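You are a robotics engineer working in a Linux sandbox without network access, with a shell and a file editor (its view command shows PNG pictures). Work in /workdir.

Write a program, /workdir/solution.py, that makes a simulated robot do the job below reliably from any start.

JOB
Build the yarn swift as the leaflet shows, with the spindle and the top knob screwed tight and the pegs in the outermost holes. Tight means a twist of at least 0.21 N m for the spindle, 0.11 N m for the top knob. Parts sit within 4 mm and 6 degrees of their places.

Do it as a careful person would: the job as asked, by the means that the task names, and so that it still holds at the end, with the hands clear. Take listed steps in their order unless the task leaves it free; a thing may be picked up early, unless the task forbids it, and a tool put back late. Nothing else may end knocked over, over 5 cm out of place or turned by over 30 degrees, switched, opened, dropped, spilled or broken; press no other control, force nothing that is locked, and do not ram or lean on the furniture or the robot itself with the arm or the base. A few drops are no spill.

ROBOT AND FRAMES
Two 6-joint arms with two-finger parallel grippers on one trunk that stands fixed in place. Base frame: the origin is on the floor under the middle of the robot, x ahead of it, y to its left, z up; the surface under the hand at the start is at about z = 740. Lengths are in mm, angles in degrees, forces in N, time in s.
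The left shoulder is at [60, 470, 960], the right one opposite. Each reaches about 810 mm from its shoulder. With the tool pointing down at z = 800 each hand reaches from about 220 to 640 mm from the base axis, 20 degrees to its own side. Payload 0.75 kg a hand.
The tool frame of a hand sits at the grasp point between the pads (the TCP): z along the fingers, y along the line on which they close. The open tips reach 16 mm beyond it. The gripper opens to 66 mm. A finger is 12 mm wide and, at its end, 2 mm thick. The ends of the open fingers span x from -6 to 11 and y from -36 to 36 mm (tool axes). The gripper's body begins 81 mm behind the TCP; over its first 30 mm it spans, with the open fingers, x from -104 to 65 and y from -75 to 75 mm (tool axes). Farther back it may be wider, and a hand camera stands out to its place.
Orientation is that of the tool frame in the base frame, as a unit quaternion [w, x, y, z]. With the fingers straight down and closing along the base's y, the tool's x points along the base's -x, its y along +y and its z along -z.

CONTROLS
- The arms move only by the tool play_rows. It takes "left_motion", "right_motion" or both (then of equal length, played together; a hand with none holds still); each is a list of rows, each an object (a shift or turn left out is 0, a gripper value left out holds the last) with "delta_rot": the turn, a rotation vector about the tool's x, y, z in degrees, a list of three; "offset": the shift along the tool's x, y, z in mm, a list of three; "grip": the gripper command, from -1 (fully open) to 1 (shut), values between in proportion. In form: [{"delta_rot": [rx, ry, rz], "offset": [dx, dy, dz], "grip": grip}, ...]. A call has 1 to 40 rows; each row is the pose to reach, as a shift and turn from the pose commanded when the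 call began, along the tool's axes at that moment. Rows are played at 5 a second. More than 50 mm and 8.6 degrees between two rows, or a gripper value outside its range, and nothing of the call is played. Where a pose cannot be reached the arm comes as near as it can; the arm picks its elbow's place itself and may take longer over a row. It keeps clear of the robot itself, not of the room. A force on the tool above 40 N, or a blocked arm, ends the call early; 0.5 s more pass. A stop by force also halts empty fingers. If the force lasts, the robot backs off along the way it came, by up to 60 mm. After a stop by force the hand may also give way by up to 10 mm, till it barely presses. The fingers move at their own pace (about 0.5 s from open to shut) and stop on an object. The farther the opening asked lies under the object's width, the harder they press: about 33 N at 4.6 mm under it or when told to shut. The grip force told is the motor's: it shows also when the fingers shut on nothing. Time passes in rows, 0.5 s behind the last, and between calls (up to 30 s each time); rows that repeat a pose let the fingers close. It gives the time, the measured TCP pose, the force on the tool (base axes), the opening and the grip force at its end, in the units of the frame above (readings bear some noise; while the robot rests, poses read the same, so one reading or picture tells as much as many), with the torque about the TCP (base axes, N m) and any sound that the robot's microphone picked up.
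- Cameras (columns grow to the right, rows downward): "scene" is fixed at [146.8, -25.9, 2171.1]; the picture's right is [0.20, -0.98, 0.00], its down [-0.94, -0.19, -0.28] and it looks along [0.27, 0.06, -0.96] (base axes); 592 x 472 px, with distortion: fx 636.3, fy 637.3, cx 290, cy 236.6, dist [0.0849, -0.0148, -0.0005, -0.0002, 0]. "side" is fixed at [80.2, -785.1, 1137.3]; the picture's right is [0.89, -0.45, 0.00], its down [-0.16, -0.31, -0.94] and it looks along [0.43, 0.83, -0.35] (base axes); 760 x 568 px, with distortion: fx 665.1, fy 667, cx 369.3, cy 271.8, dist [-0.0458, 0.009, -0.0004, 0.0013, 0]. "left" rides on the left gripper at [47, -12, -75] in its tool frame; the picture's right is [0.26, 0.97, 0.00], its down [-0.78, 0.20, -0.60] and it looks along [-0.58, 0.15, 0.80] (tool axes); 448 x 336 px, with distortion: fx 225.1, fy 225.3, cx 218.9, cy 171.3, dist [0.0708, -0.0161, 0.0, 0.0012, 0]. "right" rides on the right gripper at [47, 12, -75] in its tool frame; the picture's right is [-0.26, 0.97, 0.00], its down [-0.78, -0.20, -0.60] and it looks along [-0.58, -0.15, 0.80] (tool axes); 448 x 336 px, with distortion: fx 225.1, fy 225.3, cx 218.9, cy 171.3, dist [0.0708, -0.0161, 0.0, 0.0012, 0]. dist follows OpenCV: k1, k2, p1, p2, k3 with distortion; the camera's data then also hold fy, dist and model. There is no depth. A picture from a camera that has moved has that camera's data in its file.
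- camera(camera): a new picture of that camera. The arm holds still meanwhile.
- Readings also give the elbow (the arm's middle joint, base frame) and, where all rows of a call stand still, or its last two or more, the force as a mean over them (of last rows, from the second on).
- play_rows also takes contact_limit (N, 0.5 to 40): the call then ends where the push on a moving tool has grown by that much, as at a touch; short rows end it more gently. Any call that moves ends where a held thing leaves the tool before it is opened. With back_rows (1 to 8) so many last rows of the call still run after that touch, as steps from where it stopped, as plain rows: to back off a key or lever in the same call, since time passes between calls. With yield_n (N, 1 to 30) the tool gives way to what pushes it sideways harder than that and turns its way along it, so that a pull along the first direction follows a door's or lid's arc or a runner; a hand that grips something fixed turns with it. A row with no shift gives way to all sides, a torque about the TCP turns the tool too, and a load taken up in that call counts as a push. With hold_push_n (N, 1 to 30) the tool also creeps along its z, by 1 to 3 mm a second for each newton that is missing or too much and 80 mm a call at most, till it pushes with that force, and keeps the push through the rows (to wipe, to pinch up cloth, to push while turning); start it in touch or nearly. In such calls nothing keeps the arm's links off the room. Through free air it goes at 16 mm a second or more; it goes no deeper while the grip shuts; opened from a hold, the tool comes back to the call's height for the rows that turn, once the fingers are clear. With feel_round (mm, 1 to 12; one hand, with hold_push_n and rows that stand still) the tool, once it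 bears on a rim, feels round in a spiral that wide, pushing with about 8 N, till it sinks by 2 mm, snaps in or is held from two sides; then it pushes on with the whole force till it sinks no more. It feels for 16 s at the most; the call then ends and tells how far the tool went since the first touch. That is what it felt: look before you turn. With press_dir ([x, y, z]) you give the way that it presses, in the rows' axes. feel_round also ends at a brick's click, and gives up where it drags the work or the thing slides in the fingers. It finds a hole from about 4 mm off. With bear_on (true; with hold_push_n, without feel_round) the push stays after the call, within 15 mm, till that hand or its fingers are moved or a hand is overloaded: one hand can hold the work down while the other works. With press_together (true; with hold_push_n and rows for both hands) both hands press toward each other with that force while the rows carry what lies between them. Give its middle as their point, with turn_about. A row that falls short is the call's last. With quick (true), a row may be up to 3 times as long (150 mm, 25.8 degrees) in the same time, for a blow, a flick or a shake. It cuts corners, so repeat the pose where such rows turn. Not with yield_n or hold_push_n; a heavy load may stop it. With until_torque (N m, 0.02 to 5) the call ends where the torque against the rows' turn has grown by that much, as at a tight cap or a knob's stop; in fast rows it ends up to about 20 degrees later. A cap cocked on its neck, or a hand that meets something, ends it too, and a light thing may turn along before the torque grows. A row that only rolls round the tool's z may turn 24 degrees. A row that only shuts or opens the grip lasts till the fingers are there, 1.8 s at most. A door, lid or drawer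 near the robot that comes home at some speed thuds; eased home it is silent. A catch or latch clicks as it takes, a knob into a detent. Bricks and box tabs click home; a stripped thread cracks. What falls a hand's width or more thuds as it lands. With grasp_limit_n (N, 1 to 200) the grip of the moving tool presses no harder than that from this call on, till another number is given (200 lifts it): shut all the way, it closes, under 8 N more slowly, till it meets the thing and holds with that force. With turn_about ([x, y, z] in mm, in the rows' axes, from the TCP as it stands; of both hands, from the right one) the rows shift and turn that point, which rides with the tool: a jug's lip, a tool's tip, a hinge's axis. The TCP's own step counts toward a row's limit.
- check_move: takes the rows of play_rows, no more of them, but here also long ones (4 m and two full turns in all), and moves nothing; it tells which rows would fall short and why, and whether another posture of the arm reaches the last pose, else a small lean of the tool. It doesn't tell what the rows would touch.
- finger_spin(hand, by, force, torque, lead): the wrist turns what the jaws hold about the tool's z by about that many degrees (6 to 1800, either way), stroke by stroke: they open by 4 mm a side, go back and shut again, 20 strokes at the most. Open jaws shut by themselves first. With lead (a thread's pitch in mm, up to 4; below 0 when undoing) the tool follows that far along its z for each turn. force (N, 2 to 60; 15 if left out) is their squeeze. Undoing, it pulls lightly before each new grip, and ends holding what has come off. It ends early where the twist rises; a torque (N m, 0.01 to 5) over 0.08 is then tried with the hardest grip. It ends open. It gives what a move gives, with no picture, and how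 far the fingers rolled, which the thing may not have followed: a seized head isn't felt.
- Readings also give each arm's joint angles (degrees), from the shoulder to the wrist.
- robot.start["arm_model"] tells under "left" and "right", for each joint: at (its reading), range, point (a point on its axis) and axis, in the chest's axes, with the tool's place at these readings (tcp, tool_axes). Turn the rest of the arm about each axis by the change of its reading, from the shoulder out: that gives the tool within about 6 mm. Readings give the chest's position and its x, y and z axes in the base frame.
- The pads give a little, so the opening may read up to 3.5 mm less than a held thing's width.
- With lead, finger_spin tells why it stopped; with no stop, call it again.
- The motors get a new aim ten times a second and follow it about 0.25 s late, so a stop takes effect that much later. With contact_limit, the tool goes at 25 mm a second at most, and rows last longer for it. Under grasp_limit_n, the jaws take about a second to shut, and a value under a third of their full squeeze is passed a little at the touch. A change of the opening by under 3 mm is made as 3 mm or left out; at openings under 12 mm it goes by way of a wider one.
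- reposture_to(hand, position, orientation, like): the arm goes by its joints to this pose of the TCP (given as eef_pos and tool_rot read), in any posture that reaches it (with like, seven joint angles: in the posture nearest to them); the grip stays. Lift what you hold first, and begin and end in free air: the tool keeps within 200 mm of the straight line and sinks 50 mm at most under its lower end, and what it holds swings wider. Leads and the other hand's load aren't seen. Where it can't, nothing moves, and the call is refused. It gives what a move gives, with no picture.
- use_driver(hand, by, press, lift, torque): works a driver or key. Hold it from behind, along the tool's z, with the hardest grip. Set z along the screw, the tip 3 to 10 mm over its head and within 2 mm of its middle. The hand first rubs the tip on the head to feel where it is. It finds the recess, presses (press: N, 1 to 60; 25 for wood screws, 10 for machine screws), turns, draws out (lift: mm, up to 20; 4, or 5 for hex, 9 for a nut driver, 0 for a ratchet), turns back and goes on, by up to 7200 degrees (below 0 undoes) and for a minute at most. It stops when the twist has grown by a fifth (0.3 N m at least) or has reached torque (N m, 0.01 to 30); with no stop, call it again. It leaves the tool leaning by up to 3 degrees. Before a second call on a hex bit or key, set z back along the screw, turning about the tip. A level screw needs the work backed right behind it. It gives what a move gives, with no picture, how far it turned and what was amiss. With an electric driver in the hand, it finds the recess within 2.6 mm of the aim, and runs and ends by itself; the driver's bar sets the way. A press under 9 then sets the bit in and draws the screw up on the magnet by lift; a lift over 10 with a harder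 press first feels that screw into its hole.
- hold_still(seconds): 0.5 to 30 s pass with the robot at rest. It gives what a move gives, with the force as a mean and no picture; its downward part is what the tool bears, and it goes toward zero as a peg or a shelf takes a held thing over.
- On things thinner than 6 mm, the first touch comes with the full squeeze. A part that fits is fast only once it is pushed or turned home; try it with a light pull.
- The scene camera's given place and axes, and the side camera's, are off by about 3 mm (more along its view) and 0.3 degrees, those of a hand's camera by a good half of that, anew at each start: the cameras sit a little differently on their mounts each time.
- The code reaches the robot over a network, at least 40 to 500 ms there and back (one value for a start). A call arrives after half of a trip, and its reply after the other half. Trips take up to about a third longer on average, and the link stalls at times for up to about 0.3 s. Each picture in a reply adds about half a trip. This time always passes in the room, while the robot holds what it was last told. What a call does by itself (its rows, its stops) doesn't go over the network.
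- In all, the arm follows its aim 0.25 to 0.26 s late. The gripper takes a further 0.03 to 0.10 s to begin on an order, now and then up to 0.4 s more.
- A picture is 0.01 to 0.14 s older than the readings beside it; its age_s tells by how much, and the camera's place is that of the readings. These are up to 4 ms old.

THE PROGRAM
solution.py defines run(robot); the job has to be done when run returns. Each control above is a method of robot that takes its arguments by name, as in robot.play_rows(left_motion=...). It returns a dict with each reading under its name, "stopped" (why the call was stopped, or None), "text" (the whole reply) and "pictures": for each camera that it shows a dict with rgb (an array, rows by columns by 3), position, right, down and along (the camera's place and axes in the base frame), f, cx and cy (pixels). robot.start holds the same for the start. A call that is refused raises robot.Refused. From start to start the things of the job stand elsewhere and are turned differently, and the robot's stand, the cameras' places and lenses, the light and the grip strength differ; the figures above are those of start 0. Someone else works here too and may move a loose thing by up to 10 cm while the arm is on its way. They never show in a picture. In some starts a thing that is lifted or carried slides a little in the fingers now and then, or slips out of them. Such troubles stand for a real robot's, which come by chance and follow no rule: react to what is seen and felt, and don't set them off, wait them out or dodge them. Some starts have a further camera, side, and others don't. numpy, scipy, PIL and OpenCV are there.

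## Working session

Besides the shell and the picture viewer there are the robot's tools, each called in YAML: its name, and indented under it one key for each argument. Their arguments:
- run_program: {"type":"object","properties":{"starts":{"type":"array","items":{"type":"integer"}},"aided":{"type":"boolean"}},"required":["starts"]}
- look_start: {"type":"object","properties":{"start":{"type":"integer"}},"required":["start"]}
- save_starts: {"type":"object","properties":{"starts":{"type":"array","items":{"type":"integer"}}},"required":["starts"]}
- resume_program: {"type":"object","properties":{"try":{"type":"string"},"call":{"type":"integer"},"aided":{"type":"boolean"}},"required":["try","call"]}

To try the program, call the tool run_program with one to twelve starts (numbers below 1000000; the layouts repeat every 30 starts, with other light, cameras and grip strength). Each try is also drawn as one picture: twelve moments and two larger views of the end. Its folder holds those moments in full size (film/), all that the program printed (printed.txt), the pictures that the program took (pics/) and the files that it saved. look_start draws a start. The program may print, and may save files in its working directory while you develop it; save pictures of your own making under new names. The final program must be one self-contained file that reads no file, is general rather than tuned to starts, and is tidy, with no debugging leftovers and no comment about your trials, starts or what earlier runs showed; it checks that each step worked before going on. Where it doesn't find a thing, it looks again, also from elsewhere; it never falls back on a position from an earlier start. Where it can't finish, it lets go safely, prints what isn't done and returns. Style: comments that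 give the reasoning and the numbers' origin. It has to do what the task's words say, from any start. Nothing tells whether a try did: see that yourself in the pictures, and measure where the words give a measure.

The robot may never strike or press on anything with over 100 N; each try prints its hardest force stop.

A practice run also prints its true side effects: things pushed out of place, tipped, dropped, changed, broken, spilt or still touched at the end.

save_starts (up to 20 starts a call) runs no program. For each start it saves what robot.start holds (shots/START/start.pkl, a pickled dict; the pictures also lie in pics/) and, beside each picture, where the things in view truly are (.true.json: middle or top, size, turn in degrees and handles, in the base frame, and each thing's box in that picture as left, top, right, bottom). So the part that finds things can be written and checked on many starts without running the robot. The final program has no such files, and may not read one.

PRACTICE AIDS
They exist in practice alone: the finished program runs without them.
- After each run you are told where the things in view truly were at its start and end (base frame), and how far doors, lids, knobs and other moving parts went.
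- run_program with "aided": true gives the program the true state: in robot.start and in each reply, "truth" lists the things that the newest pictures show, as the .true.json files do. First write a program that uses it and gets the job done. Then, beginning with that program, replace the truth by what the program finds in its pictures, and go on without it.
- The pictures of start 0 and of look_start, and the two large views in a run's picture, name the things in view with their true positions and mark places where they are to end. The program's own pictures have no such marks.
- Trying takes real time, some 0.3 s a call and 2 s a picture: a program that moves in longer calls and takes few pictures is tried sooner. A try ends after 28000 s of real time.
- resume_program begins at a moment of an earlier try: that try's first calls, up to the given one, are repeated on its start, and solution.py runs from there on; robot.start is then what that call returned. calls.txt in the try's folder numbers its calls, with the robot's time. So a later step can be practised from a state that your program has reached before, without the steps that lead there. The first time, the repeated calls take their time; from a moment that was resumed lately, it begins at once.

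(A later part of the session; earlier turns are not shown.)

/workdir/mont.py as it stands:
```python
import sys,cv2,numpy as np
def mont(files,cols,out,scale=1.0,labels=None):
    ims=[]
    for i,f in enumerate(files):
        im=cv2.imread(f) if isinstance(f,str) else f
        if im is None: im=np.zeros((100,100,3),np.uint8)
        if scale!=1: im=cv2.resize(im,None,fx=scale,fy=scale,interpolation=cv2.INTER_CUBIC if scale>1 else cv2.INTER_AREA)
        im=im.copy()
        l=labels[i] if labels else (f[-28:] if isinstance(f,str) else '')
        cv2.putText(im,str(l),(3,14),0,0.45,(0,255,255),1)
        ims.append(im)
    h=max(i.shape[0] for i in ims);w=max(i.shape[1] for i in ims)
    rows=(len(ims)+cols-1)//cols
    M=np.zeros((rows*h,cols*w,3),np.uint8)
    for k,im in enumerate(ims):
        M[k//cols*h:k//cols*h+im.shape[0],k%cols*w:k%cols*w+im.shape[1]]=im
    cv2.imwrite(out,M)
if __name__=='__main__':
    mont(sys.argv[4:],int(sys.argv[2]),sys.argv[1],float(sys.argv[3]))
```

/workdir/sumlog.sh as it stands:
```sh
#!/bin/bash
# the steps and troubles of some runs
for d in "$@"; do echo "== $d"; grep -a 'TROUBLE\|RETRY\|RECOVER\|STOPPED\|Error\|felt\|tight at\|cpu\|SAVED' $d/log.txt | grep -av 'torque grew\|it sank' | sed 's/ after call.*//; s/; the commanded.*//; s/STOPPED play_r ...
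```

```bash
cd /workdir; ./sumlog.sh runs/031_start14; awk -F'[][ ]' '$2>=215 && $2<=300' runs/031_start14/log.txt | cut -c1-200
```

```text
== runs/031_start14
basebar_24 footbar_45 spindle_71 spindle_screw_95 
  [173 447] tight at 5.15
spacer_176 
  [196 500] felt [ 1.52 -3.77 -1.46]
washer_205 darkarm_232 
  [245 598] RETRY the dark arm or its place is not seen as expected
  [247 602] RETRY the dark arm or its place is not seen as expected
  [249 606] RETRY the dark arm or its place is not seen as expected
  [249 606] TROUBLE dark arm the dark arm or its place is not seen as expected
darkarm_259 
  [277 684] felt [ 2.9   1.55 29.71]
  [280 702] felt [-0.   -5.75 16.17]
  [283 723] felt [ 9.23  6.89 10.39]
  [285 738] felt [ 5.14 -2.39 -1.05]
  [290 745] TROUBLE dark arm the dark arm is not seen on the swift
  [295 758] TROUBLE dark arm the swift is not seen
  [296 758] TROUBLE dark arm the swift is not seen
  [297 758] TROUBLE dark arm the swift is not seen
  [298 758] TROUBLE dark arm the swift is not seen
  [298 758] cpu 69.45
[216 536] explain [('washer', 33, 48, '')]
[216 536] in hand [-0.29  0.36  0.5 ] [-0.2   0.54  0.12]
[218 542] explain [('washer', 29, 47, ''), ('base bar', 76, 79, '')]
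[218 542] in hand [-0.    0.08  0.02] [-0.04 -0.18  0.04]
[219 544] lower 57 [-1.17  0.27 56.4 ]
[220 544] explain [('washer', 30, 47, ''), ('base bar', 94, 104, '')]
[220 544] in hand [ 0.03  0.03 -0.03] [-0.04  0.    0.02]
[221 546] lower 52 [ 1.09  0.44 51.99]
[222 548] lower 49 [-0.86 -0.27 46.25]
[223 549] lower 45.25 [ 0.61 -0.06 46.08]
[224 551] lower 38 [ 0.83  0.34 40.09]
[225 553] lower 28 [ 0.82  0.3  30.15]
[226 555] lower -3 [ 0.83 -0.1  -0.26]
[230 560] explain [('base bar', 141, 160, ''), ('washer', 26, 37, '')]
[230 560] seated washer [-0.04 -0.11 -0.04] [-0.05  0.16  0.  ]
[232 567] review [('spindle', 2, 4), ('spacer', 0, 0)]
[232 567] SAVED darkarm_232 after call 232
[232 567] fetch dark arm 1.95 ('right', 24.00016102705331, (34, 47, 0.0, False))
[234 573] explain [('dark arm', 192, 208, '')]
[234 573] sight dark arm [ 0.18 -0.45  0.  ]
[236 576] explain [('dark arm', 164, 198, '')]
[236 576] sight dark arm [ 0.11 -0.23  0.  ]
[240 582] shut dark arm 33.8 34
[242 584] explain [('dark arm', 167, 186, '')]
[242 584] in hand [1.16 0.54 1.1 ] [-0.12 -0.02  0.06]
[245 598] explain [('dark arm', 128, 165, 'blank'), ('base bar', 62, 81, '')]
[245 598] explain [('dark arm', 126, 165, 'blank'), ('base bar', 18, 85, '')]
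[245 598] explain [('dark arm', 126, 165, 'blank'), ('base bar', 11, 78, '')]
[245 598] explain [('dark arm', 123, 161, 'blank'), ('base bar', 5, 81, '')]
[245 598] explain [('dark arm', 136, 172, 'blank'), ('base bar', 8, 79, '')]
[245 598] explain [('dark arm', 131, 162, 'blank'), ('base bar', 65, 85, '')]
[245 598] explain [('dark arm', 131, 163, 'blank'), ('base bar', 65, 85, '')]
[245 598] explain [('dark arm', 116, 164, 'blank'), ('base bar', 66, 86, '')]
[245 598] explain [('dark arm', 103, 166, 'blank'), ('base bar', 63, 82, '')]
[245 598] explain [('dark arm', 103, 152, 'blank'), ('base bar', 64, 85, '')]
[245 598] explain [('dark arm', 129, 165, 'blank'), ('base bar', 62, 81, '')]
[245 598] explain [('dark arm', 127, 164, 'blank'), ('base bar', 62, 81, '')]
[245 598] explain [('dark arm', 128, 164, 'blank'), ('base bar', 62, 81, '')]
[245 598] explain [('dark arm', 127, 164, 'blank'), ('base bar', 62, 81, '')]
[245 598] explain [('dark arm', 129, 164, 'blank'), ('base bar', 63, 82, '')]
[245 598] explain [('dark arm', 126, 163, 'blank'), ('base bar', 63, 82, '')]
[245 598] explain [('dark arm', 78, 143, 'blank'), ('base bar', 63, 84, '')]
[245 598] RETRY the dark arm or its place is not seen as expected
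[247 602] explain [('dark arm', 125, 162, 'blank'), ('base bar', 64, 79, '')]
[247 602] explain [('dark arm', 125, 162, 'blank'), ('base bar', 16, 84, '')]
[247 602] explain [('dark arm', 124, 162, 'blank'), ('base bar', 16, 78, '')]
[247 602] explain [('dark arm', 120, 156, 'blank'), ('base bar', 5, 85, '')]
[247 602] explain [('dark arm', 130, 167, 'blank'), ('base bar', 8, 77, '')]
[247 602] explain [('dark arm', 129, 163, 'blank'), ('base bar', 66, 83, '')]
[247 602] explain [('dark arm', 130, 162, 'blank'), ('base bar', 66, 83, '')]
[247 602] explain [('dark arm', 114, 164, 'blank'), ('base bar', 66, 83, '')]
[247 602] explain [('dark arm', 103, 166, 'blank'), ('base bar', 64, 79, '')]
[247 602] explain [('dark arm', 100, 148, 'blank'), ('base bar', 65, 83, '')]
[247 602] explain [('dark arm', 126, 162, 'blank'), ('base bar', 64, 79, '')]
[247 602] explain [('dark arm', 124, 162, 'blank'), ('base bar', 63, 79, '')]
[247 602] explain [('dark arm', 125, 162, 'blank'), ('base bar', 63, 79, '')]
[247 602] explain [('dark arm', 124, 161, 'blank'), ('base bar', 64, 79, '')]
[247 602] explain [('dark arm', 126, 162, 'blank'), ('base bar', 63, 79, '')]
[247 602] explain [('dark arm', 123, 162, 'blank'), ('base bar', 64, 79, '')]
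[247 602] explain [('dark arm', 81, 145, 'blank'), ('base bar', 62, 81, '')]
[247 602] RETRY the dark arm or its place is not seen as expected
[249 606] explain [('dark arm', 127, 163, 'blank'), ('base bar', 61, 79, '')]
[249 606] explain [('dark arm', 128, 164, 'blank'), ('base bar', 18, 82, '')]
[249 606] explain [('dark arm', 126, 164, 'blank'), ('base bar', 15, 79, '')]
[249 606] explain [('dark arm', 121, 156, 'blank'), ('base bar', 2, 80, '')]
[249 606] explain [('dark arm', 131, 167, 'blank'), ('base bar', 6, 78, '')]
[249 606] explain [('dark arm', 125, 162, 'blank'), ('base bar', 64, 83, '')]
[249 606] explain [('dark arm', 129, 162, 'blank'), ('base bar', 65, 83, '')]
[249 606] explain [('dark arm', 114, 164, 'blank'), ('base bar', 65, 84, '')]
[249 606] explain [('dark arm', 101, 164, 'blank'), ('base bar', 64, 83, '')]
[249 606] explain [('dark arm', 101, 150, 'blank'), ('base bar', 65, 85, '')]
[249 606] explain [('dark arm', 128, 163, 'blank'), ('base bar', 61, 79, '')]
[249 606] explain [('dark arm', 127, 161, 'blank'), ('base bar', 62, 79, '')]
[249 606] explain [('dark arm', 128, 163, 'blank'), ('base bar', 61, 79, '')]
[249 606] explain [('dark arm', 127, 163, 'blank'), ('base bar', 61, 79, '')]
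[249 606] explain [('dark arm', 128, 163, 'blank'), ('base bar', 61, 79, '')]
[249 606] explain [('dark arm', 127, 162, 'blank'), ('base bar', 61, 79, '')]
[249 606] explain [('dark arm', 79, 146, 'blank'), ('base bar', 62, 84, '')]
[249 606] RETRY the dark arm or its place is not seen as expected
[249 606] TROUBLE dark arm the dark arm or its place is not seen as expected
[252 622] explain [('dark arm', 167, 188, 'blank')]
[252 622] explain [('dark arm', 167, 188, 'blank')]
[252 622] explain [('dark arm', 166, 187, 'blank')]
[252 622] explain [('dark arm', 152, 184, 'blank')]
[252 622] explain [('dark arm', 124, 168, 'blank')]
[252 622] explain [('dark arm', 130, 170, 'blank')]
[252 622] explain [('dark arm', 167, 188, 'blank')]
[252 622] explain [('dark arm', 167, 188, 'blank')]
[252 622] explain [('dark arm', 167, 188, 'blank')]
[252 622] explain [('dark arm', 167, 188, 'blank')]
[252 622] explain [('dark arm', 167, 188, 'blank')]
[252 622] explain [('dark arm', 166, 187, 'blank')]
[252 622] explain [('dark arm', 167, 187, 'blank')]
[254 627] down [ 0.05 -0.09 -0.43]
[257 631] explain [('dark arm', 185, 204, '')]
[257 631] sight dark arm [0.07 1.61 0.  ]
[259 637] review [('spindle', 2, 4), ('spacer', 0, 0)]
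[259 637] SAVED darkarm_259 after call 259
[259 637] fetch dark arm 1.95 ('right', 23.99974916164342, (34, 47, 0.0, False))
[261 643] explain [('dark arm', 198, 208, '')]
[261 643] sight dark arm [0.15 0.19 0.  ]
[263 646] explain [('dark arm', 170, 198, '')]
[263 646] sight dark arm [ 0.02 -0.18  0.  ]
[265 650] shut dark arm 33.8 34
[267 652] explain [('dark arm', 170, 186, '')]
[267 652] in hand [1.39 0.21 2.63] [-0.09  0.1   0.1 ]
[270 668] explain [('dark arm', 130, 164, 'blank'), ('base bar', 60, 80, '')]
[270 668] explain [('dark arm', 131, 164, 'blank'), ('base bar', 13, 81, '')]
[270 668] explain [('dark arm', 130, 167, 'blank'), ('base bar', 15, 80, '')]
[270 668] explain [('dark arm', 123, 159, 'blank'), ('base bar', 2, 81, '')]
[270 668] explain [('dark arm', 132, 170, 'blank'), ('base bar', 7, 74, '')]
[270 668] explain [('dark arm', 129, 160, 'blank'), ('base bar', 63, 83, '')]
[270 668] explain [('dark arm', 104, 164, 'blank'), ('base bar', 61, 81, '')]
[270 668] explain [('dark arm', 126, 163, 'blank'), ('base bar', 64, 84, '')]
[270 668] explain [('dark arm', 103, 148, ''), ('base bar', 63, 85, '')]
[270 668] in hand [10.79  0.36  2.75] [-0.07  0.18 -0.03]
[271 671] lower 49 [-1.33 -0.46 42.9 ]
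[272 671] explain [('dark arm', 105, 151, ''), ('base bar', 59, 79, '')]
[272 671] in hand [0.12 0.07 0.09] [ 0.05 -0.01  0.03]
[273 673] lower 41.9 [-2.23 -0.28 38.68]
[274 674] lower 37.68 [-0.52 -0.24 39.27]
[275 675] lower 38.27 [ 0.9   0.69 39.99]
[276 677] lower 30 [ 1.7   1.22 37.  ]
[277 684] STOPPED play_rows stopped in row 3 (right hand): it sank and bears again, or is held from two sides; the commanded pose is now the measured one
[277 684] felt [ 2.9   1.55 29.71]
[278 686] lower 29.71 [ 0.84 -1.12 27.96]
[279 688] lower 20 [ 0.8  -1.38 27.54]
[280 702] STOPPED play_rows stopped in row 3 (right hand): it sank and bears again, or is held from two sides; the commanded pose is now the measured one
[280 702] felt [-0.   -5.75 16.17]
[281 704] lower 16.17 [ 4.18 -1.23 18.92]
[282 706] lower -3 [ 7.77  3.72 18.85]
[283 723] felt [ 9.23  6.89 10.39]
[284 725] lower -3 [5.28 4.36 9.05]
[285 738] STOPPED play_rows stopped in row 3 (right hand): it sank and bears again, or is held from two sides; the commanded pose is now the measured one
[285 738] felt [ 5.14 -2.39 -1.05]
[286 739] lower -3 [ 3.55 -1.86 -1.12]
[290 745] explain [('base bar', 8, 263, ''), ('dark arm', 3, 172, 'blank')]
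[290 745] explain [('base bar', 6, 252, ''), ('dark arm', 3, 170, 'blank')]
[290 745] explain [('base bar', 3, 225, ''), ('dark arm', 1, 119, 'blank')]
[290 745] explain [('base bar', 16, 213, ''), ('dark arm', 9, 123, 'blank')]
[290 745] explain [('base bar', 14, 237, ''), ('dark arm', 7, 117, 'blank')]
[290 745] explain [('base bar', 8, 216, ''), ('dark arm', 5, 109, 'blank')]
[290 745] explain [('base bar', 17, 241, ''), ('dark arm', 11, 107, 'blank')]
[290 745] explain [('base bar', 8, 234, ''), ('dark arm', 4, 93, '')]
[290 745] explain [('base bar', 4, 251, ''), ('dark arm', 2, 68, 'blank')]
[290 745] explain [('base bar', 9, 226, ''), ('dark arm', 7, 89, '')]
[290 745] explain [('base bar', 11, 244, ''), ('dark arm', 8, 61, 'blank')]
[290 745] explain [('base bar', 7, 240, ''), ('dark arm', 6, 95, 'blank')]
[290 745] explain [('base bar', 8, 258, ''), ('dark arm', 6, 82, '')]
[290 745] TROUBLE dark arm the dark arm is not seen on the swift
[295 758] review [('dark arm', 0, 65), ('foot bar', 2, 29), ('base bar', 1, 30), ('spindle', 0, 2), ('washer', 0, 0), ('spacer', 0, 0)]
[295 758] explain [('base bar', 45, 121, '')]
[295 758] explain [('base bar', 45, 121, '')]
[295 758] explain [('base bar', 30, 125, '')]
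[295 758] explain [('base bar', 6, 129, '')]
[295 758] explain [('base bar', 32, 125, '')]
[295 758] explain [('base bar', 14, 142, '')]
[295 758] explain [('base bar', 18, 123, '')]
[295 758] explain [('base bar', 14, 142, '')]
[295 758] explain [('base bar', 10, 124, '')]
[295 758] explain [('base bar', 6, 132, '')]
[295 758] explain [('base bar', 14, 125, '')]
[295 758] explain [('base bar', 11, 130, '')]
[295 758] explain [('base bar', 20, 124, '')]
[295 758] explain [('base bar', 6, 130, '')]
[295 758] explain [('base bar', 6, 125, '')]
[295 758] explain [('base bar', 19, 124, '')]
[295 758] explain [('base bar', 6, 126, '')]
[295 758] explain [('base bar', 16, 126, '')]
[295 758] explain [('base bar', 6, 127, '')]
[295 758] explain [('base bar', 19, 125, '')]
[295 758] explain [('base bar', 8, 126, '')]
[295 758] explain [('base bar', 4, 130, '')]
[295 758] explain [('base bar', 6, 135, '')]
[295 758] explain [('base bar', 17, 125, '')]
[295 758] explain [('base bar', 7, 134, '')]
[295 758] explain [('base bar', 18, 126, '')]
[295 758] explain [('base bar', 7, 128, '')]
[295 758] explain [('base bar', 23, 110, '')]
[295 758] explain [('base bar', 25, 127, '')]
[295 758] explain [('base bar', 26, 126, '')]
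[295 758] explain [('base bar', 26, 125, '')]
[295 758] TROUBLE dark arm the swift is not seen
[296 758] review [('dark arm', 0, 65), ('foot bar', 1, 29), ('base bar', 1, 31), ('spindle', 2, 3), ('washer', 0, 0), ('spacer', 0, 0)]
[296 758] explain [('base bar', 45, 121, '')]
[296 758] explain [('base bar', 45, 121, '')]
[296 758] explain [('base bar', 31, 125, '')]
[296 758] explain [('base bar', 6, 129, '')]
[296 758] explain [('base bar', 32, 125, '')]
[296 758] explain [('base bar', 15, 142, '')]
[296 758] explain [('base bar', 3, 123, '')]
[296 758] explain [('base bar', 12, 142, '')]
[296 758] explain [('base bar', 10, 124, '')]
[296 758] explain [('base bar', 4, 132, '')]
[296 758] explain [('base bar', 8, 123, '')]
[296 758] explain [('base bar', 9, 130, '')]
[296 758] explain [('base bar', 20, 122, '')]
[296 758] explain [('base bar', 0, 126, '')]
[296 758] explain [('base bar', 6, 125, '')]
[296 758] explain [('base bar', 19, 124, '')]
[296 758] explain [('base bar', 6, 126, '')]
[296 758] explain [('base bar', 17, 126, '')]
[296 758] explain [('base bar', 6, 127, '')]
[296 758] explain [('base bar', 18, 125, '')]
[296 758] explain [('base bar', 7, 126, '')]
[296 758] explain [('base bar', 4, 130, '')]
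[296 758] explain [('base bar', 5, 135, '')]
[296 758] explain [('base bar', 18, 126, '')]
[296 758] explain [('base bar', 7, 134, '')]
[296 758] explain [('base bar', 19, 126, '')]
[296 758] explain [('base bar', 7, 128, '')]
[296 758] explain [('base bar', 22, 111, '')]
[296 758] explain [('base bar', 26, 125, '')]
[296 758] explain [('base bar', 27, 126, '')]
[296 758] explain [('base bar', 26, 125, '')]
[296 758] TROUBLE dark arm the swift is not seen
[297 758] review [('dark arm', 1, 65), ('foot bar', 1, 29), ('base bar', 1, 31), ('spindle', 2, 3), ('washer', 0, 0), ('spacer', 0, 0)]
[297 758] explain [('base bar', 45, 121, '')]
[297 758] explain [('base bar', 45, 121, '')]
[297 758] explain [('base bar', 28, 125, '')]
[297 758] explain [('base bar', 6, 129, '')]
[297 758] explain [('base bar', 30, 125, '')]
[297 758] explain [('base bar', 12, 142, '')]
[297 758] explain [('base bar', 3, 123, '')]
[297 758] explain [('base bar', 13, 142, '')]
[297 758] explain [('base bar', 11, 124, '')]
[297 758] explain [('base bar', 5, 132, '')]
[297 758] explain [('base bar', 8, 123, '')]
[297 758] explain [('base bar', 9, 130, '')]
[297 758] explain [('base bar', 22, 119, '')]
[297 758] explain [('base bar', 6, 130, '')]
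[297 758] explain [('base bar', 6, 125, '')]
[297 758] explain [('base bar', 21, 123, '')]
[297 758] explain [('base bar', 6, 126, '')]
[297 758] explain [('base bar', 16, 126, '')]
[297 758] explain [('base bar', 6, 127, '')]
[297 758] explain [('base bar', 20, 127, '')]
[297 758] explain [('base bar', 8, 126, '')]
[297 758] explain [('base bar', 5, 130, '')]
[297 758] explain [('base bar', 6, 135, '')]
[297 758] explain [('base bar', 17, 125, '')]
[297 758] explain [('base bar', 7, 134, '')]
[297 758] explain [('base bar', 19, 126, '')]
[297 758] explain [('base bar', 7, 128, '')]
[297 758] explain [('base bar', 22, 111, '')]
[297 758] explain [('base bar', 25, 126, '')]
[297 758] explain [('base bar', 26, 126, '')]
[297 758] explain [('base bar', 26, 126, '')]
[297 758] TROUBLE dark arm the swift is not seen
[298 758] review [('dark arm', 0, 65), ('foot bar', 2, 29), ('base bar', 1, 31), ('spindle', 2, 3), ('washer', 0, 0), ('spacer', 0, 0)]
[298 758] explain [('base bar', 45, 121, '')]
[298 758] explain [('base bar', 45, 121, '')]
[298 758] explain [('base bar', 29, 125, '')]
[298 758] explain [('base bar', 8, 129, '')]
[298 758] explain [('base bar', 31, 125, '')]
[298 758] explain [('base bar', 13, 142, '')]
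[298 758] explain [('base bar', 3, 123, '')]
[298 758] explain [('base bar', 12, 142, '')]
[298 758] explain [('base bar', 10, 124, '')]
[298 758] explain [('base bar', 5, 132, '')]
[298 758] explain [('base bar', 8, 123, '')]
[298 758] explain [('base bar', 7, 132, '')]
[298 758] explain [('base bar', 22, 119, '')]
[298 758] explain [('base bar', 0, 126, '')]
[298 758] explain [('base bar', 6, 125, '')]
[298 758] explain [('base bar', 21, 123, '')]
[298 758] explain [('base bar', 6, 126, '')]
[298 758] explain [('base bar', 16, 126, '')]
[298 758] explain [('base bar', 6, 127, '')]
[298 758] explain [('base bar', 17, 123, '')]
[298 758] explain [('base bar', 7, 126, '')]
[298 758] explain [('base bar', 19, 123, '')]
[298 758] explain [('base bar', 6, 135, '')]
[298 758] explain [('base bar', 17, 125, '')]
[298 758] explain [('base bar', 7, 134, '')]
[298 758] explain [('base bar', 20, 126, '')]
[298 758] explain [('base bar', 7, 128, '')]
[298 758] explain [('base bar', 22, 111, '')]
[298 758] explain [('base bar', 21, 141, '')]
[298 758] explain [('base bar', 26, 126, '')]
[298 758] explain [('base bar', 27, 125, '')]
[298 758] TROUBLE dark arm the swift is not seen
[298 758] cpu 69.45
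```

```bash
cd /workdir; ls runs/031_start14/fit2[4-7]*; python3 mont.py v/a.png 2 1.2 runs/031_start14/fit242_0.jpg runs/031_start14/fit245_0.jpg runs/031_start14/fit270_0.jpg runs/031_start14/fit252_0.jpg
```

```text
runs/031_start14/fit242_0.jpg
runs/031_start14/fit245_0.jpg
runs/031_start14/fit247_0.jpg
runs/031_start14/fit249_0.jpg
runs/031_start14/fit252_0.jpg
runs/031_start14/fit257_0.jpg
runs/031_start14/fit259_0.jpg
runs/031_start14/fit261_0.jpg
runs/031_start14/fit263_0.jpg
runs/031_start14/fit267_0.jpg
runs/031_start14/fit270_0.jpg
runs/031_start14/fit272_0.jpg
```

View /workdir/v/a.png

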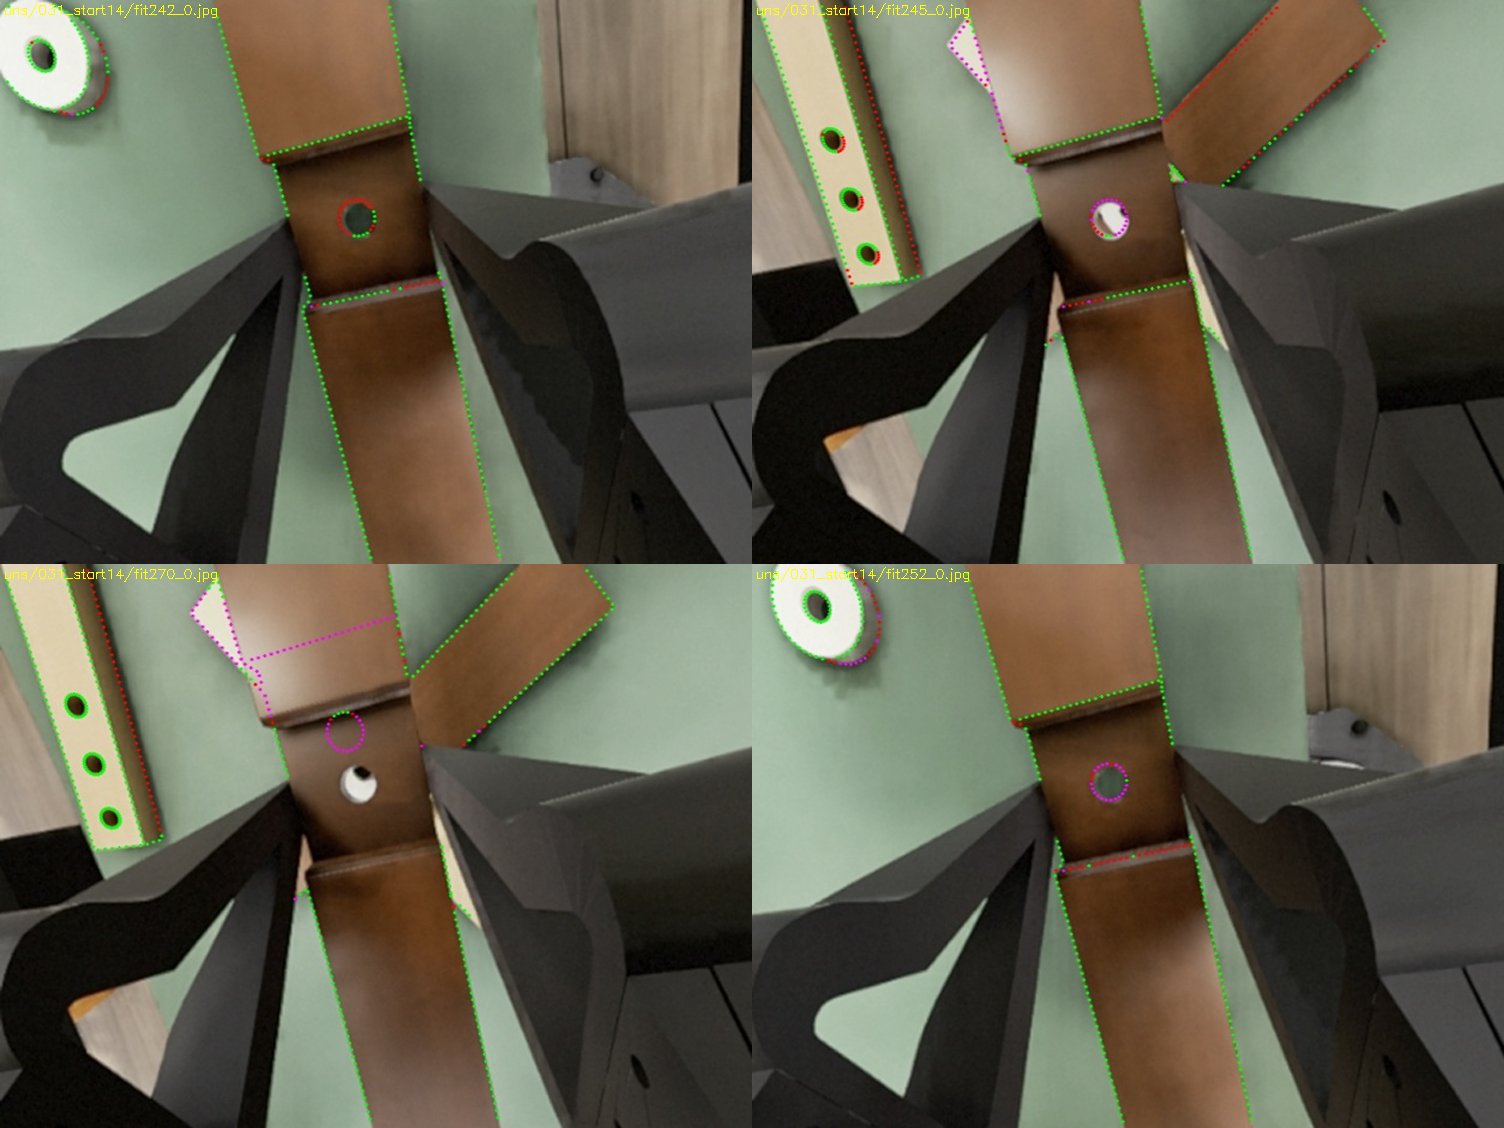

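```bash
cd /workdir; cat > seg.sh <<'E'
#!/bin/bash
# log lines of a run between two calls, without the explain lines (only the first of each call)
awk -F'[][ ]' -v a=$2 -v b=$3 '$2>=a && $2<=b { if ($0 ~ /explain/) { if (last!=$2) print; last=$2 } else print }' runs/$1/log.txt | sed 's/; the commanded.*//; s/STOPPED play_rows stopped in//' | cut -c1-${4:-150}
E
chmod +x seg.sh; ./sumlog.sh runs/031_start19 | head -40; ./seg.sh 031_start19 250 310
```

```text
== runs/031_start19
basebar_24 footbar_68 spindle_94 
  [114 220] felt [-9.72  3.59  0.38]
spindle_screw_122 
  [189 417] tight at 5.37
spacer_192 
  [213 459] felt [ 0.91 -1.32 -0.42]
washer_221 darkarm_245 
  [285 600] felt [ 2.55 -0.3  34.75]
  [287 618] felt [ 0.58 -0.28 34.86]
  [288 620] RETRY the dark arm does not go into its place
  [298 646] felt [ 3.07  1.49 36.61]
  [300 660] felt [-2.96 -5.65 36.67]
  [301 662] RETRY the dark arm does not go into its place
  [311 687] felt [ 3.29  1.28 37.  ]
  [313 705] felt [ 6.53 -0.33 36.94]
  [314 707] RETRY the dark arm does not go into its place
  [314 707] TROUBLE dark arm the dark arm does not go into its place
darkarm_329 
  [344 781] RETRY the dark arm or its place is not seen as expected
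  [346 784] RETRY the dark arm or its place is not seen as expected
  [348 787] RETRY the dark arm or its place is not seen as expected
  [348 787] TROUBLE dark arm the dark arm or its place is not seen as expected
darkarm_360 
  [375 860] RETRY the dark arm or its place is not seen as expected
  [384 886] felt [ 2.51 -2.86 35.42]
  [386 905] felt [10.88  2.53 34.2 ]
  [387 907] RETRY the dark arm does not go into its place
  [397 932] felt [ 4.13  2.21 36.5 ]
  [399 946] felt [-11.64 -11.03  35.91]
  [400 949] RETRY the dark arm does not go into its place
  [400 949] TROUBLE dark arm the dark arm does not go into its place
darkarm_415 
  [430 1023] RETRY the dark arm or its place is not seen as expected
  [432 1026] RETRY the dark arm or its place is not seen as expected
  [434 1028] RETRY the dark arm or its place is not seen as expected
  [434 1028] TROUBLE dark arm the dark arm or its place is not seen as expected
darkarm_447 
  [461 1103]  row 13 (left hand): the held thing left the tool
  [461 1103] RETRY a move was stopped: stopped in row 13 (left hand): the held thing left the tool
[254 519] shut dark arm 33.7 34
[256 521] explain [('dark arm', 162, 185, '')]
[256 521] in hand [ 0.79  0.28 -0.59] [-0.24  0.   -0.09]
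[258 526] explain [('dark arm', 167, 189, '')]
[258 526] in hand [-0.48  0.    0.16] [ 0.03 -0.01 -0.06]
[260 528] down [ 0.83 -0.99  0.46]
[263 532] explain [('dark arm', 180, 186, '')]
[263 532] sight dark arm [ 0.54 -0.09 -0.  ]
[263 532] fetch dark arm 3.86 ('left', 34.00091138241672, (34, 47, 0.0, False))
[266 547] explain [('dark arm', 150, 186, '')]
[266 547] sight dark arm [ 0.85 -0.88  0.01]
[268 548] explain [('dark arm', 157, 186, '')]
[268 548] sight dark arm [-0.59 -0.89  0.  ]
[272 553] shut dark arm 33.7 34
[274 554] explain [('dark arm', 108, 169, '')]
[274 554] in hand [ 0.28 -0.02 -0.37] [0.09 0.51 0.08]
[278 575] explain [('dark arm', 142, 166, 'blank'), ('base bar', 39, 52, '')]
[278 575] in hand [-10.16   0.06  -0.72] [ 0.18 -0.28  0.07]
[279 578] lower 49 [-1.12 -1.63 48.56]
[280 578] explain [('dark arm', 110, 162, 'blank'), ('base bar', 80, 92, '')]
[280 578] in hand [-3.8   0.08 -2.1 ] [ 0.07 -0.19  0.11]
[281 580] lower 44 [-0.13 -0.18 43.98]
[282 581] lower 41 [ 0.83 -0.86 43.34]
[283 582] lower 39 [ 0.21  0.77 38.77]
[284 584] lower 30 [ 2.06 -0.18 35.15]
[285 600] felt [ 2.55 -0.3  34.75]
[286 601] lower 30 [ 4.56 -1.41 34.54]
[287 618] felt [ 0.58 -0.28 34.86]
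[288 620] lower 30 [ 2.61 -2.25 34.21]
[288 620] RETRY the dark arm does not go into its place
[291 622] explain [('dark arm', 94, 140, 'blank'), ('base bar', 36, 51, '')]
[291 622] in hand [4.43 0.01 0.77] [ 0.09 -8.82  0.03]
[292 624] lower 49 [-3.7  -1.46 45.76]
[293 624] explain [('dark arm', 119, 158, ''), ('base bar', 72, 74, '')]
[293 624] in hand [0.07 0.04 0.25] [ 0.07 -0.13  0.07]
[294 625] lower 44 [-2.45 -0.6  42.93]
[295 626] lower 41 [-0.64 -0.92 41.06]
[296 627] lower 39 [ 0.63 -1.42 40.31]
[297 629] lower 30 [ 1.96 -0.59 36.44]
[298 646] felt [ 3.07  1.49 36.61]
[299 647] lower 30 [ 4.95 -1.47 36.66]
[300 660] felt [-2.96 -5.65 36.67]
[301 662] lower 30 [-1.41 -3.19 36.57]
[301 662] RETRY the dark arm does not go into its place
[304 664] explain [('dark arm', 112, 146, ''), ('base bar', 6, 7, '')]
[304 664] in hand [ 0.28 -0.01 -0.09] [0.08 0.02 0.05]
[305 665] lower 49 [-0.14  1.21 47.56]
[306 665] explain [('dark arm', 111, 148, ''), ('base bar', 14, 16, '')]
[306 665] in hand [ 0.06 -0.02 -0.01] [0.05 0.02 0.03]
[307 667] lower 44 [ 1.21 -1.16 45.95]
[308 668] lower 41 [ 0.6   1.23 39.88]
[309 669] lower 38.88 [ 0.58  0.09 39.02]
[310 670] lower 30 [ 1.91  0.4  36.73]
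```

```bash
cd /workdir; ./sumlog.sh runs/031_start0 | head -40; ./seg.sh 031_start0 425 470; ls runs/031_start0/fit4[2-7]*
```

```text
== runs/031_start0
basebar_24 
  [50 110]  row 6 (left hand): the held thing left the tool
  [50 110] TROUBLE base bar a move was stopped: stopped in row 6 (left hand): the held thing left the tool
basebar_55 footbar_76 spindle_102 spindle_screw_149 
  [229 509] TROUBLE spindle the spindle is not seen on the swift
spindle_screw_234 
  [248 542] tight at 5.17
spacer_251 washer_278 darkarm_305 lightarm_347 
  [379 763] felt [-1.97  0.58  9.53]
washer_387 knob_432 
  [436 867] TROUBLE knob the knob is not where it was
knob_441 
  [450 890] RETRY a pose is out of the left hand's reach
  [450 890] RETRY a pose is out of the left hand's reach
  [450 890] RETRY a pose is out of the left hand's reach
  [450 890] TROUBLE knob a pose is out of the left hand's reach
  [458 902] RECOVER the knob is not where it was
knob_460 
  [462 913] TROUBLE knob the knob is not where it was
knob_467 
  [469 928] TROUBLE knob the knob is not where it was
knob_474 
  [476 944] TROUBLE knob the knob is not where it was
knob_481 
  [483 959] TROUBLE knob the knob is not where it was
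  [487 969] cpu 50.74
[425 849] lower 2 [ 0.21 -0.38  1.48]
[426 850] lower -3 [ 0.73 -0.29 -0.79]
[430 854] explain [('dark arm', 190, 228, ''), ('washer', 26, 34, 'blank')]
[430 854] seated washer [ 0.02 -0.13 -0.1 ] [-0.03 -0.08  0.  ]
[432 860] review [('spindle', 1, 2), ('washer', 0, 0), ('spacer', 0, 0)]
[432 860] SAVED knob_432 after call 432
[432 860] present knob 0.19 0 0.19
[432 860] fetch knob 0.19 ('left', 1.8956851334905878e-05, (29.5, 42.5, 0.0, False))
[434 865] explain [('knob', 15, 36, '')]
[434 865] sight knob [ 0.3   0.97 -0.  ]
[436 867] explain [('knob', 14, 46, '')]
[436 867] TROUBLE knob the knob is not where it was
[441 876] review [('spindle', 1, 2), ('washer', 0, 0), ('spacer', 0, 0)]
[441 876] find knob True [(0.6, 0.91, array([510., 462.]))]
[441 876] SAVED knob_441 after call 441
[441 876] present knob 0.19 0 0.19
[441 876] fetch knob 0.19 ('left', 2.4148365298515273e-06, (29.5, 42.5, 0.0, False))
[443 881] explain [('knob', 15, 36, '')]
[443 881] sight knob [ 0.33  1.22 -0.  ]
[445 883] explain [('knob', 19, 46, '')]
[445 883] sight knob [ 0.24 -0.1  -0.  ]
[448 888] shut knob 28.3 29.5
[450 890] explain [('knob', 22, 38, '')]
[450 890] in hand [-1.76 -0.21  0.15] [ -0.13 -21.19   0.03]
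[450 890] RETRY a pose is out of the left hand's reach
[450 890] RETRY a pose is out of the left hand's reach
[450 890] RETRY a pose is out of the left hand's reach
[450 890] TROUBLE knob a pose is out of the left hand's reach
[452 894] explain [('knob', 14, 32, '')]
[452 894] in hand [-3.1  -0.06 -2.25] [  0.   -22.63  -0.03]
[455 898] down [ 0.92 -0.81  0.86]
[458 902] explain [('knob', 1, 40, '')]
[458 902] RECOVER the knob is not where it was
[460 907] review [('spindle', 1, 2), ('washer', 0, 0), ('spacer', 0, 0)]
[460 907] find knob True [(0.54, 0.54, array([508., 442.])), (0.36, 0.48, array([494., 444.]))]
[460 907] SAVED knob_460 after call 460
[460 907] present knob 0.25 0 0.25
[460 907] fetch knob 0.25 ('left', 8.537736562175269e-07, (29.5, 42.5, 0.0, False))
[462 913] explain [('knob', 10, 34, '')]
[462 913] TROUBLE knob the knob is not where it was
[467 923] review [('spindle', 1, 2), ('washer', 0, 0), ('spacer', 0, 0)]
[467 923] find knob True [(0.54, 0.54, array([507., 442.])), (0.33, 0.45, array([494., 444.]))]
[467 923] SAVED knob_467 after call 467
[467 923] present knob 0.25 0 0.25
[467 923] fetch knob 0.25 ('left', 1.7075472840133443e-06, (29.5, 42.5, 0.0, False))
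[469 928] explain [('knob', 10, 35, '')]
[469 928] TROUBLE knob the knob is not where it was
runs/031_start0/fit420_0.jpg
runs/031_start0/fit430_0.jpg
runs/031_start0/fit432_0.jpg
runs/031_start0/fit434_0.jpg
runs/031_start0/fit436_0.jpg
runs/031_start0/fit441_0.jpg
runs/031_start0/fit443_0.jpg
runs/031_start0/fit445_0.jpg
runs/031_start0/fit450_0.jpg
runs/031_start0/fit452_0.jpg
runs/031_start0/fit458_0.jpg
runs/031_start0/fit460_0.jpg
runs/031_start0/fit462_0.jpg
runs/031_start0/fit467_0.jpg
runs/031_start0/fit469_0.jpg
runs/031_start0/fit474_0.jpg
runs/031_start0/fit476_0.jpg
```

```bash
cd /workdir; d=runs/031_start0; python3 mont.py v/a.png 2 1.2 $d/fit434_0.jpg $d/fit436_0.jpg $d/fit450_0.jpg $d/fit462_0.jpg
```

```text
(no output)
```

View /workdir/v/a.png

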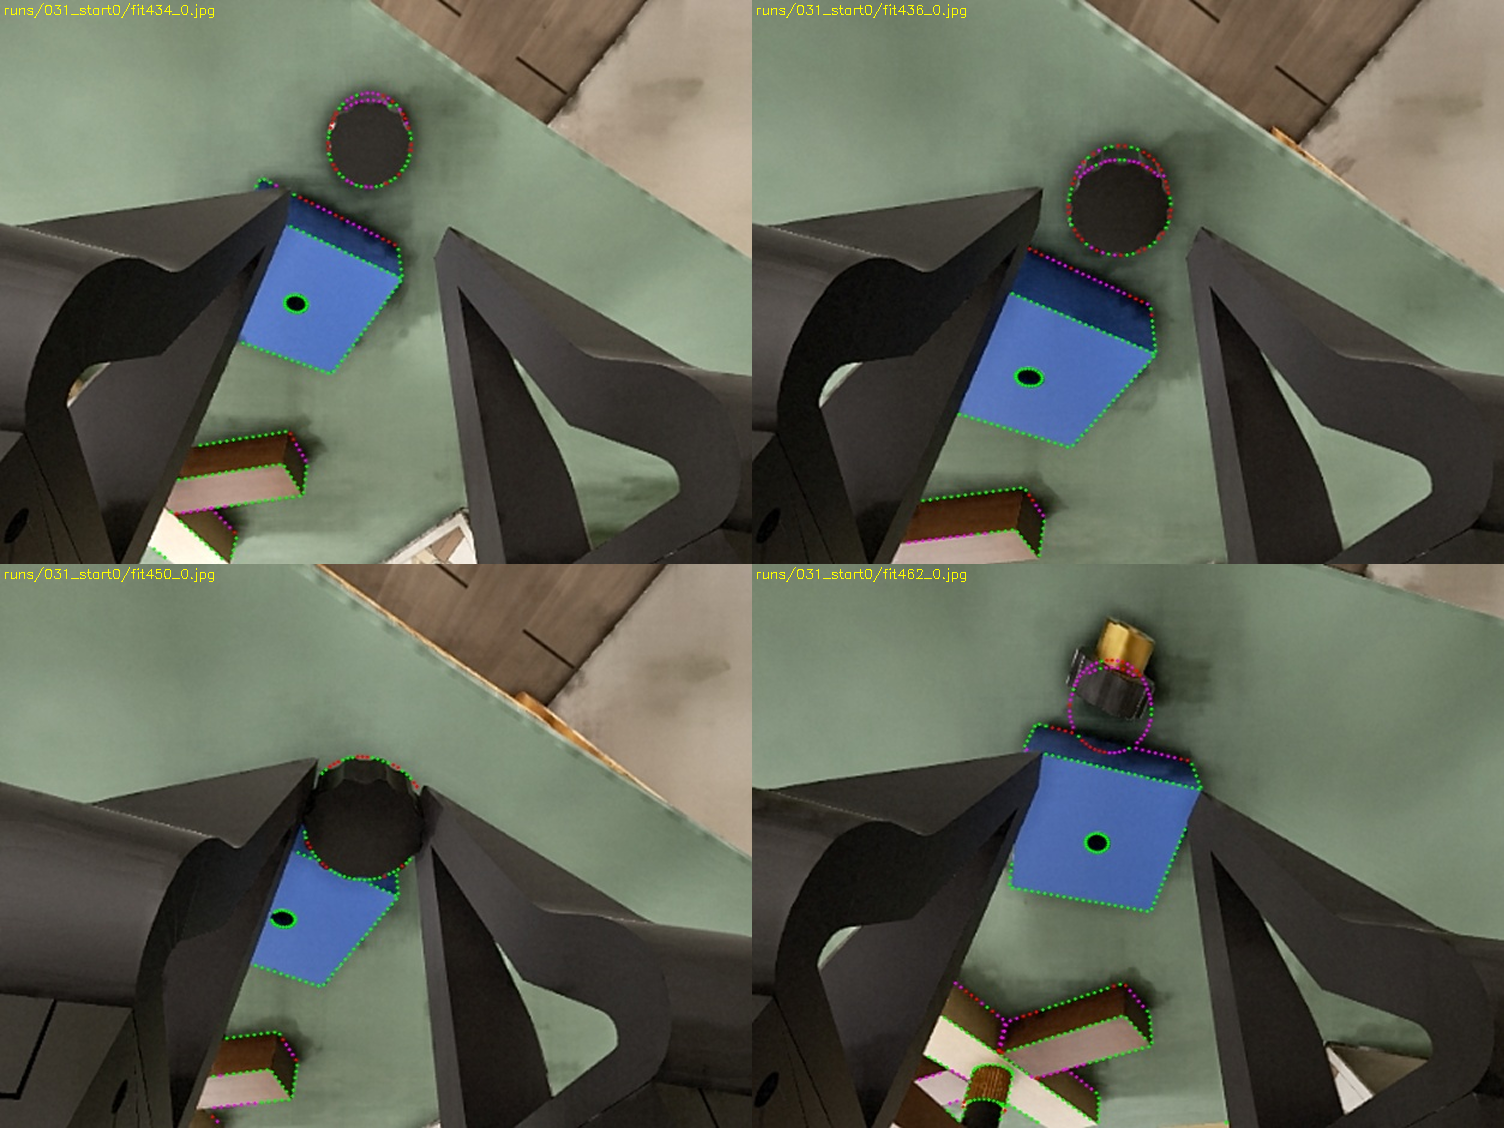

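```bash
cd /workdir; ./sumlog.sh runs/031_start13 | head -24; ./seg.sh 031_start13 385 462 | grep -v 'tighten\|explain'
```

```text
== runs/031_start13
basebar_24 footbar_45 
  [64 142] felt [ 0.68 -0.76  0.32]
spindle_72 spindle_screw_96 
  [168 389] tight at 4.79
spacer_171 washer_197 
  [214 484] felt [ 5.42  6.78 39.11]
  [217 505] felt [ 2.98  4.27 38.77]
  [219 523] felt [ 2.46  3.39 38.49]
  [220 525] RETRY the washer does not go into its place
  [223 532] RETRY a line leaves the right hand's reach
  [223 532] RETRY a pose is out of the right hand's reach
  [223 532] TROUBLE washer a pose is out of the right hand's reach
washer_232 
  [234 564] TROUBLE washer the washer is not where it was
washer_239 darkarm_264 lightarm_311 
  [341 752] felt [ 1.34 -1.69  8.52]
washer_349 knob_388 
  [427 882] RETRY a pose is out of the left hand's reach
  [428 886] RETRY a pose is out of the left hand's reach
  [428 886] RETRY a pose is out of the left hand's reach
  [428 886] TROUBLE knob a pose is out of the left hand's reach
knob_437 
  [459 940] TROUBLE knob a line leaves the left hand's reach
[386 822] seated washer [ 0.04 -0.1   0.32] [-0.26 -0.49  0.  ]
[388 828] review [('spindle', 1, 2), ('washer', 0, 0), ('spacer', 0, 0)]
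[388 828] SAVED knob_388 after call 388
[388 828] present knob 3.1 -15 3.1
[390 834] sight light arm [0.12 0.31 0.02]
[392 836] sight light arm [-0.21  0.22  0.03]
[396 841] shut light arm 33.6 34
[400 845] fetch knob inf None
[400 845] shift knob left 24.0 (29.5, 42.5, 0.0, False) [570. 245. 740.]
[402 850] sight knob [ 0.21  0.4  -0.  ]
[404 852] sight knob [0.21 0.03 0.  ]
[409 858] shut knob 27.8 29.5
[411 860] in hand [ 0.31  0.02 -0.55] [ 0.12  2.67 -0.07]
[413 865] in hand [ 0.1  -0.05 -0.04] [ 0.   -0.6   0.02]
[416 869] down [ 0.91 -0.41  0.63]
[419 872] sight knob [ 1.2  -0.82 -0.  ]
[419 872] fetch knob 0.09 ('left', 0.0001739101500106699, (29.5, 42.5, 0.0, False))
[421 876] sight knob [-0.27 -0.1  -0.  ]
[423 878] sight knob [ 0.29 -0.06 -0.  ]
[425 881] shut knob 27.8 29.5
[427 882] in hand [-1.   -0.1   0.69] [ -0.01 -15.38  -0.01]
[427 882] RETRY a pose is out of the left hand's reach
[428 886] RETRY a pose is out of the left hand's reach
[428 886] RETRY a pose is out of the left hand's reach
[428 886] TROUBLE knob a pose is out of the left hand's reach
[430 893] in hand [-0.23 -0.02 -0.03] [ 0.04 -1.28  0.01]
[432 896] down [ 0.45 -0.09  1.16]
[435 899] sight knob [-0.65 -8.47  0.  ]
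[437 904] review [('spindle', 1, 1), ('washer', 0, 0), ('spacer', 0, 0)]
[437 904] SAVED knob_437 after call 437
[437 904] present knob 0.11 0 0.11
[437 904] fetch knob 0.11 ('left', 0.00017421794657934697, (29.5, 42.5, 0.0, False))
[439 910] sight knob [-0.33 -0.28 -0.  ]
[441 912] sight knob [-0.02  0.11 -0.  ]
[445 917] shut knob 27.8 29.5
[447 918] in hand [-2.01  0.03  0.6 ] [-0.02 -6.49  0.02]
[449 924] in hand [-0.03  0.03  0.31] [-0.04 -0.01 -0.01]
[450 926] lower 15.3 [-0.93 -0.23 15.22]
[451 926] in hand [-0.34  0.05  0.4 ] [-0.01 -0.48 -0.  ]
[452 928] lower 10.3 [ 0.88  0.41 11.14]
[453 929] lower 7.3 [ 0.34 -0.23  6.07]
[454 930] lower 5.07 [-0.76 -0.64  4.32]
[455 931] lower -3 [ 0.49 -0.62 -0.8 ]
[457 938] rolled -149.81 0.08 [-6.5, 5.6, 2.3]
[459 940] TROUBLE knob a line leaves the left hand's reach
[461 942] RECOVER a line leaves the left hand's reach
```

```bash
cd /workdir; ./sumlog.sh runs/031_start3 | head -24;  ./sumlog.sh runs/031_start7 | head -34; ./seg.sh 031_start7 24 34
```

```text
== runs/031_start3
basebar_24 footbar_44 spindle_70 spindle_screw_97 
  [172 389] tight at 4.94
spacer_175 washer_202 
  [222 472] felt [-2.18  0.52 27.68]
darkarm_231 
  [268 568] felt [-5.18  1.48 27.61]
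  [271 588] felt [ 1.28 -3.3  25.26]
lightarm_279 
  [313 659] felt [ 2.27 -0.58  5.69]
washer_321 
  [325 683] TROUBLE washer the washer is not where it was
washer_330 
  [330 694] TROUBLE washer no hand can take the washer to its place
washer_331 
  [331 694] TROUBLE washer no hand can take the washer to its place
washer_332 
  [332 694] TROUBLE washer no hand can take the washer to its place
washer_333 
  [333 694] TROUBLE washer no hand can take the washer to its place
washer_334 
  [334 694] TROUBLE washer no hand can take the washer to its place
  [334 694] cpu 50.42
== runs/031_start7
basebar_24 
  [30 84] TROUBLE base bar the washer is not between the jaws
basebar_35 footbar_54 spindle_95 spindle_screw_138 
  [215 494] tight at 5.18
spacer_218 
  [236 535] felt [ 0.26 -0.08 -0.89]
washer_245 darkarm_269 
  [309 665] felt [-6.54  0.32 -0.03]
lightarm_317 washer_354 
  [374 790] felt [1.49 2.46 0.05]
knob_383 
  [403 853] felt [ 6.1  -5.03 -1.49]
knob_screw_412 
  [485 1078] tight at 101.13
peg_488 peg_513 peg_538 peg_579 
  [612 1301] RETRY the peg has caught on the rim of its hole
  [621 1313] RETRY the peg does not go into its place
  [632 1326] RETRY the peg has caught on the rim of its hole
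  [632 1326] TROUBLE peg the peg has caught on the rim of its hole
peg_642 
  [663 1372] RETRY the peg has caught on the rim of its hole
  [674 1386] RETRY the peg has caught on the rim of its hole
  [690 1410] cpu 70.05
[24 70] explain [('spacer', 30, 38, '')]
[24 70] tell apart [np.float64(0.7823395512189572), 0]
[24 70] SAVED basebar_24 after call 24
[24 70] site 4.42 [400. 125. 740.] 70.0
[24 70] shift washer left 24.0 (32, 45, 0.0, False) [600. 340. 740.]
[26 79] explain [('washer', 37, 42, '')]
[26 79] sight washer [0.15 0.11 0.  ]
[28 81] explain [('washer', 43, 50, '')]
[28 81] sight washer [ 0.2  -0.02  0.  ]
[30 84] shut washer 0.0 32
[30 84] TROUBLE base bar the washer is not between the jaws
```

```bash
cd /workdir; ./seg.sh 031_start7 30 38; ./seg.sh 031_start13 197 224; d=runs/031_start13; ls $d/fit2[0-2]* runs/031_start7/fit0[23]*
```

```text
[30 84] shut washer 0.0 32
[30 84] TROUBLE base bar the washer is not between the jaws
[35 94] review [('washer', 0, 11)]
[35 94] find washer True [(0.8, 1.0, array([528., -58.]))]
[35 94] SAVED basebar_35 after call 35
[35 94] site 4.28 [400. 125. 740.] 70.0
[35 94] fetch base bar 0.28 ('left', 0.0006476260023191571, (44, 57, 0.0, False))
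[37 103] explain [('base bar', 151, 154, '')]
[37 103] sight base bar [ 0.2   0.45 -0.  ]
[197 439] review []
[197 439] SAVED washer_197 after call 197
[197 439] fetch washer 2.99 ('right', 34.000137199749474, (32, 45, 0.0, False))
[199 448] explain [('washer', 38, 40, '')]
[199 448] sight washer [ 0.1   0.02 -0.  ]
[201 449] explain [('washer', 43, 50, '')]
[201 449] sight washer [-0.22 -0.28  0.  ]
[203 453] shut washer 30.8 32
[205 454] explain [('washer', 31, 46, '')]
[205 454] in hand [-1.89  0.1   0.21] [ 0.09  0.71 -0.08]
[207 460] explain [('washer', 32, 46, ''), ('base bar', 44, 55, '')]
[207 460] in hand [-0.11 -0.    0.62] [ 0.06 -0.35 -0.07]
[208 462] lower 57 [ 1.36  0.04 59.08]
[209 462] explain [('washer', 30, 44, ''), ('base bar', 80, 89, '')]
[209 462] in hand [-0.08 -0.02  0.23] [ 0.07 -0.13 -0.07]
[210 464] lower 52 [-0.33 -0.7  51.16]
[211 465] lower 49 [-1.42 -1.03 44.74]
[212 466] lower 43.74 [ 0.54  0.84 45.4 ]
[213 467] lower 38 [ 1.56  2.07 44.26]
[214 484] felt [ 5.42  6.78 39.11]
[215 486] lower 38 [ 2.68  3.65 39.42]
[216 488] lower 28 [ 3.39  5.32 38.79]
[217 505] felt [ 2.98  4.27 38.77]
[218 506] lower 28 [ 2.98  4.3  38.8 ]
[219 523] felt [ 2.46  3.39 38.49]
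[220 525] lower 28 [ 2.52  3.6  38.51]
[220 525] RETRY the washer does not go into its place
[223 532] explain [('washer', 12, 46, 'blank'), ('base bar', 50, 54, '')]
[223 532] in hand [6.44 0.03 1.08] [ 0.05 23.46 -0.24]
[223 532] RETRY a line leaves the right hand's reach
[223 532] RETRY a pose is out of the right hand's reach
[223 532] TROUBLE washer a pose is out of the right hand's reach
runs/031_start13/fit201_0.jpg
runs/031_start13/fit205_0.jpg
runs/031_start13/fit207_0.jpg
runs/031_start13/fit209_0.jpg
runs/031_start13/fit223_0.jpg
runs/031_start13/fit225_0.jpg
runs/031_start7/fit020_0.jpg
runs/031_start7/fit022_0.jpg
runs/031_start7/fit024_0.jpg
runs/031_start7/fit024_1.jpg
runs/031_start7/fit026_0.jpg
runs/031_start7/fit028_0.jpg
runs/031_start7/fit035_0.jpg
runs/031_start7/fit037_0.jpg
runs/031_start7/fit039_0.jpg
```

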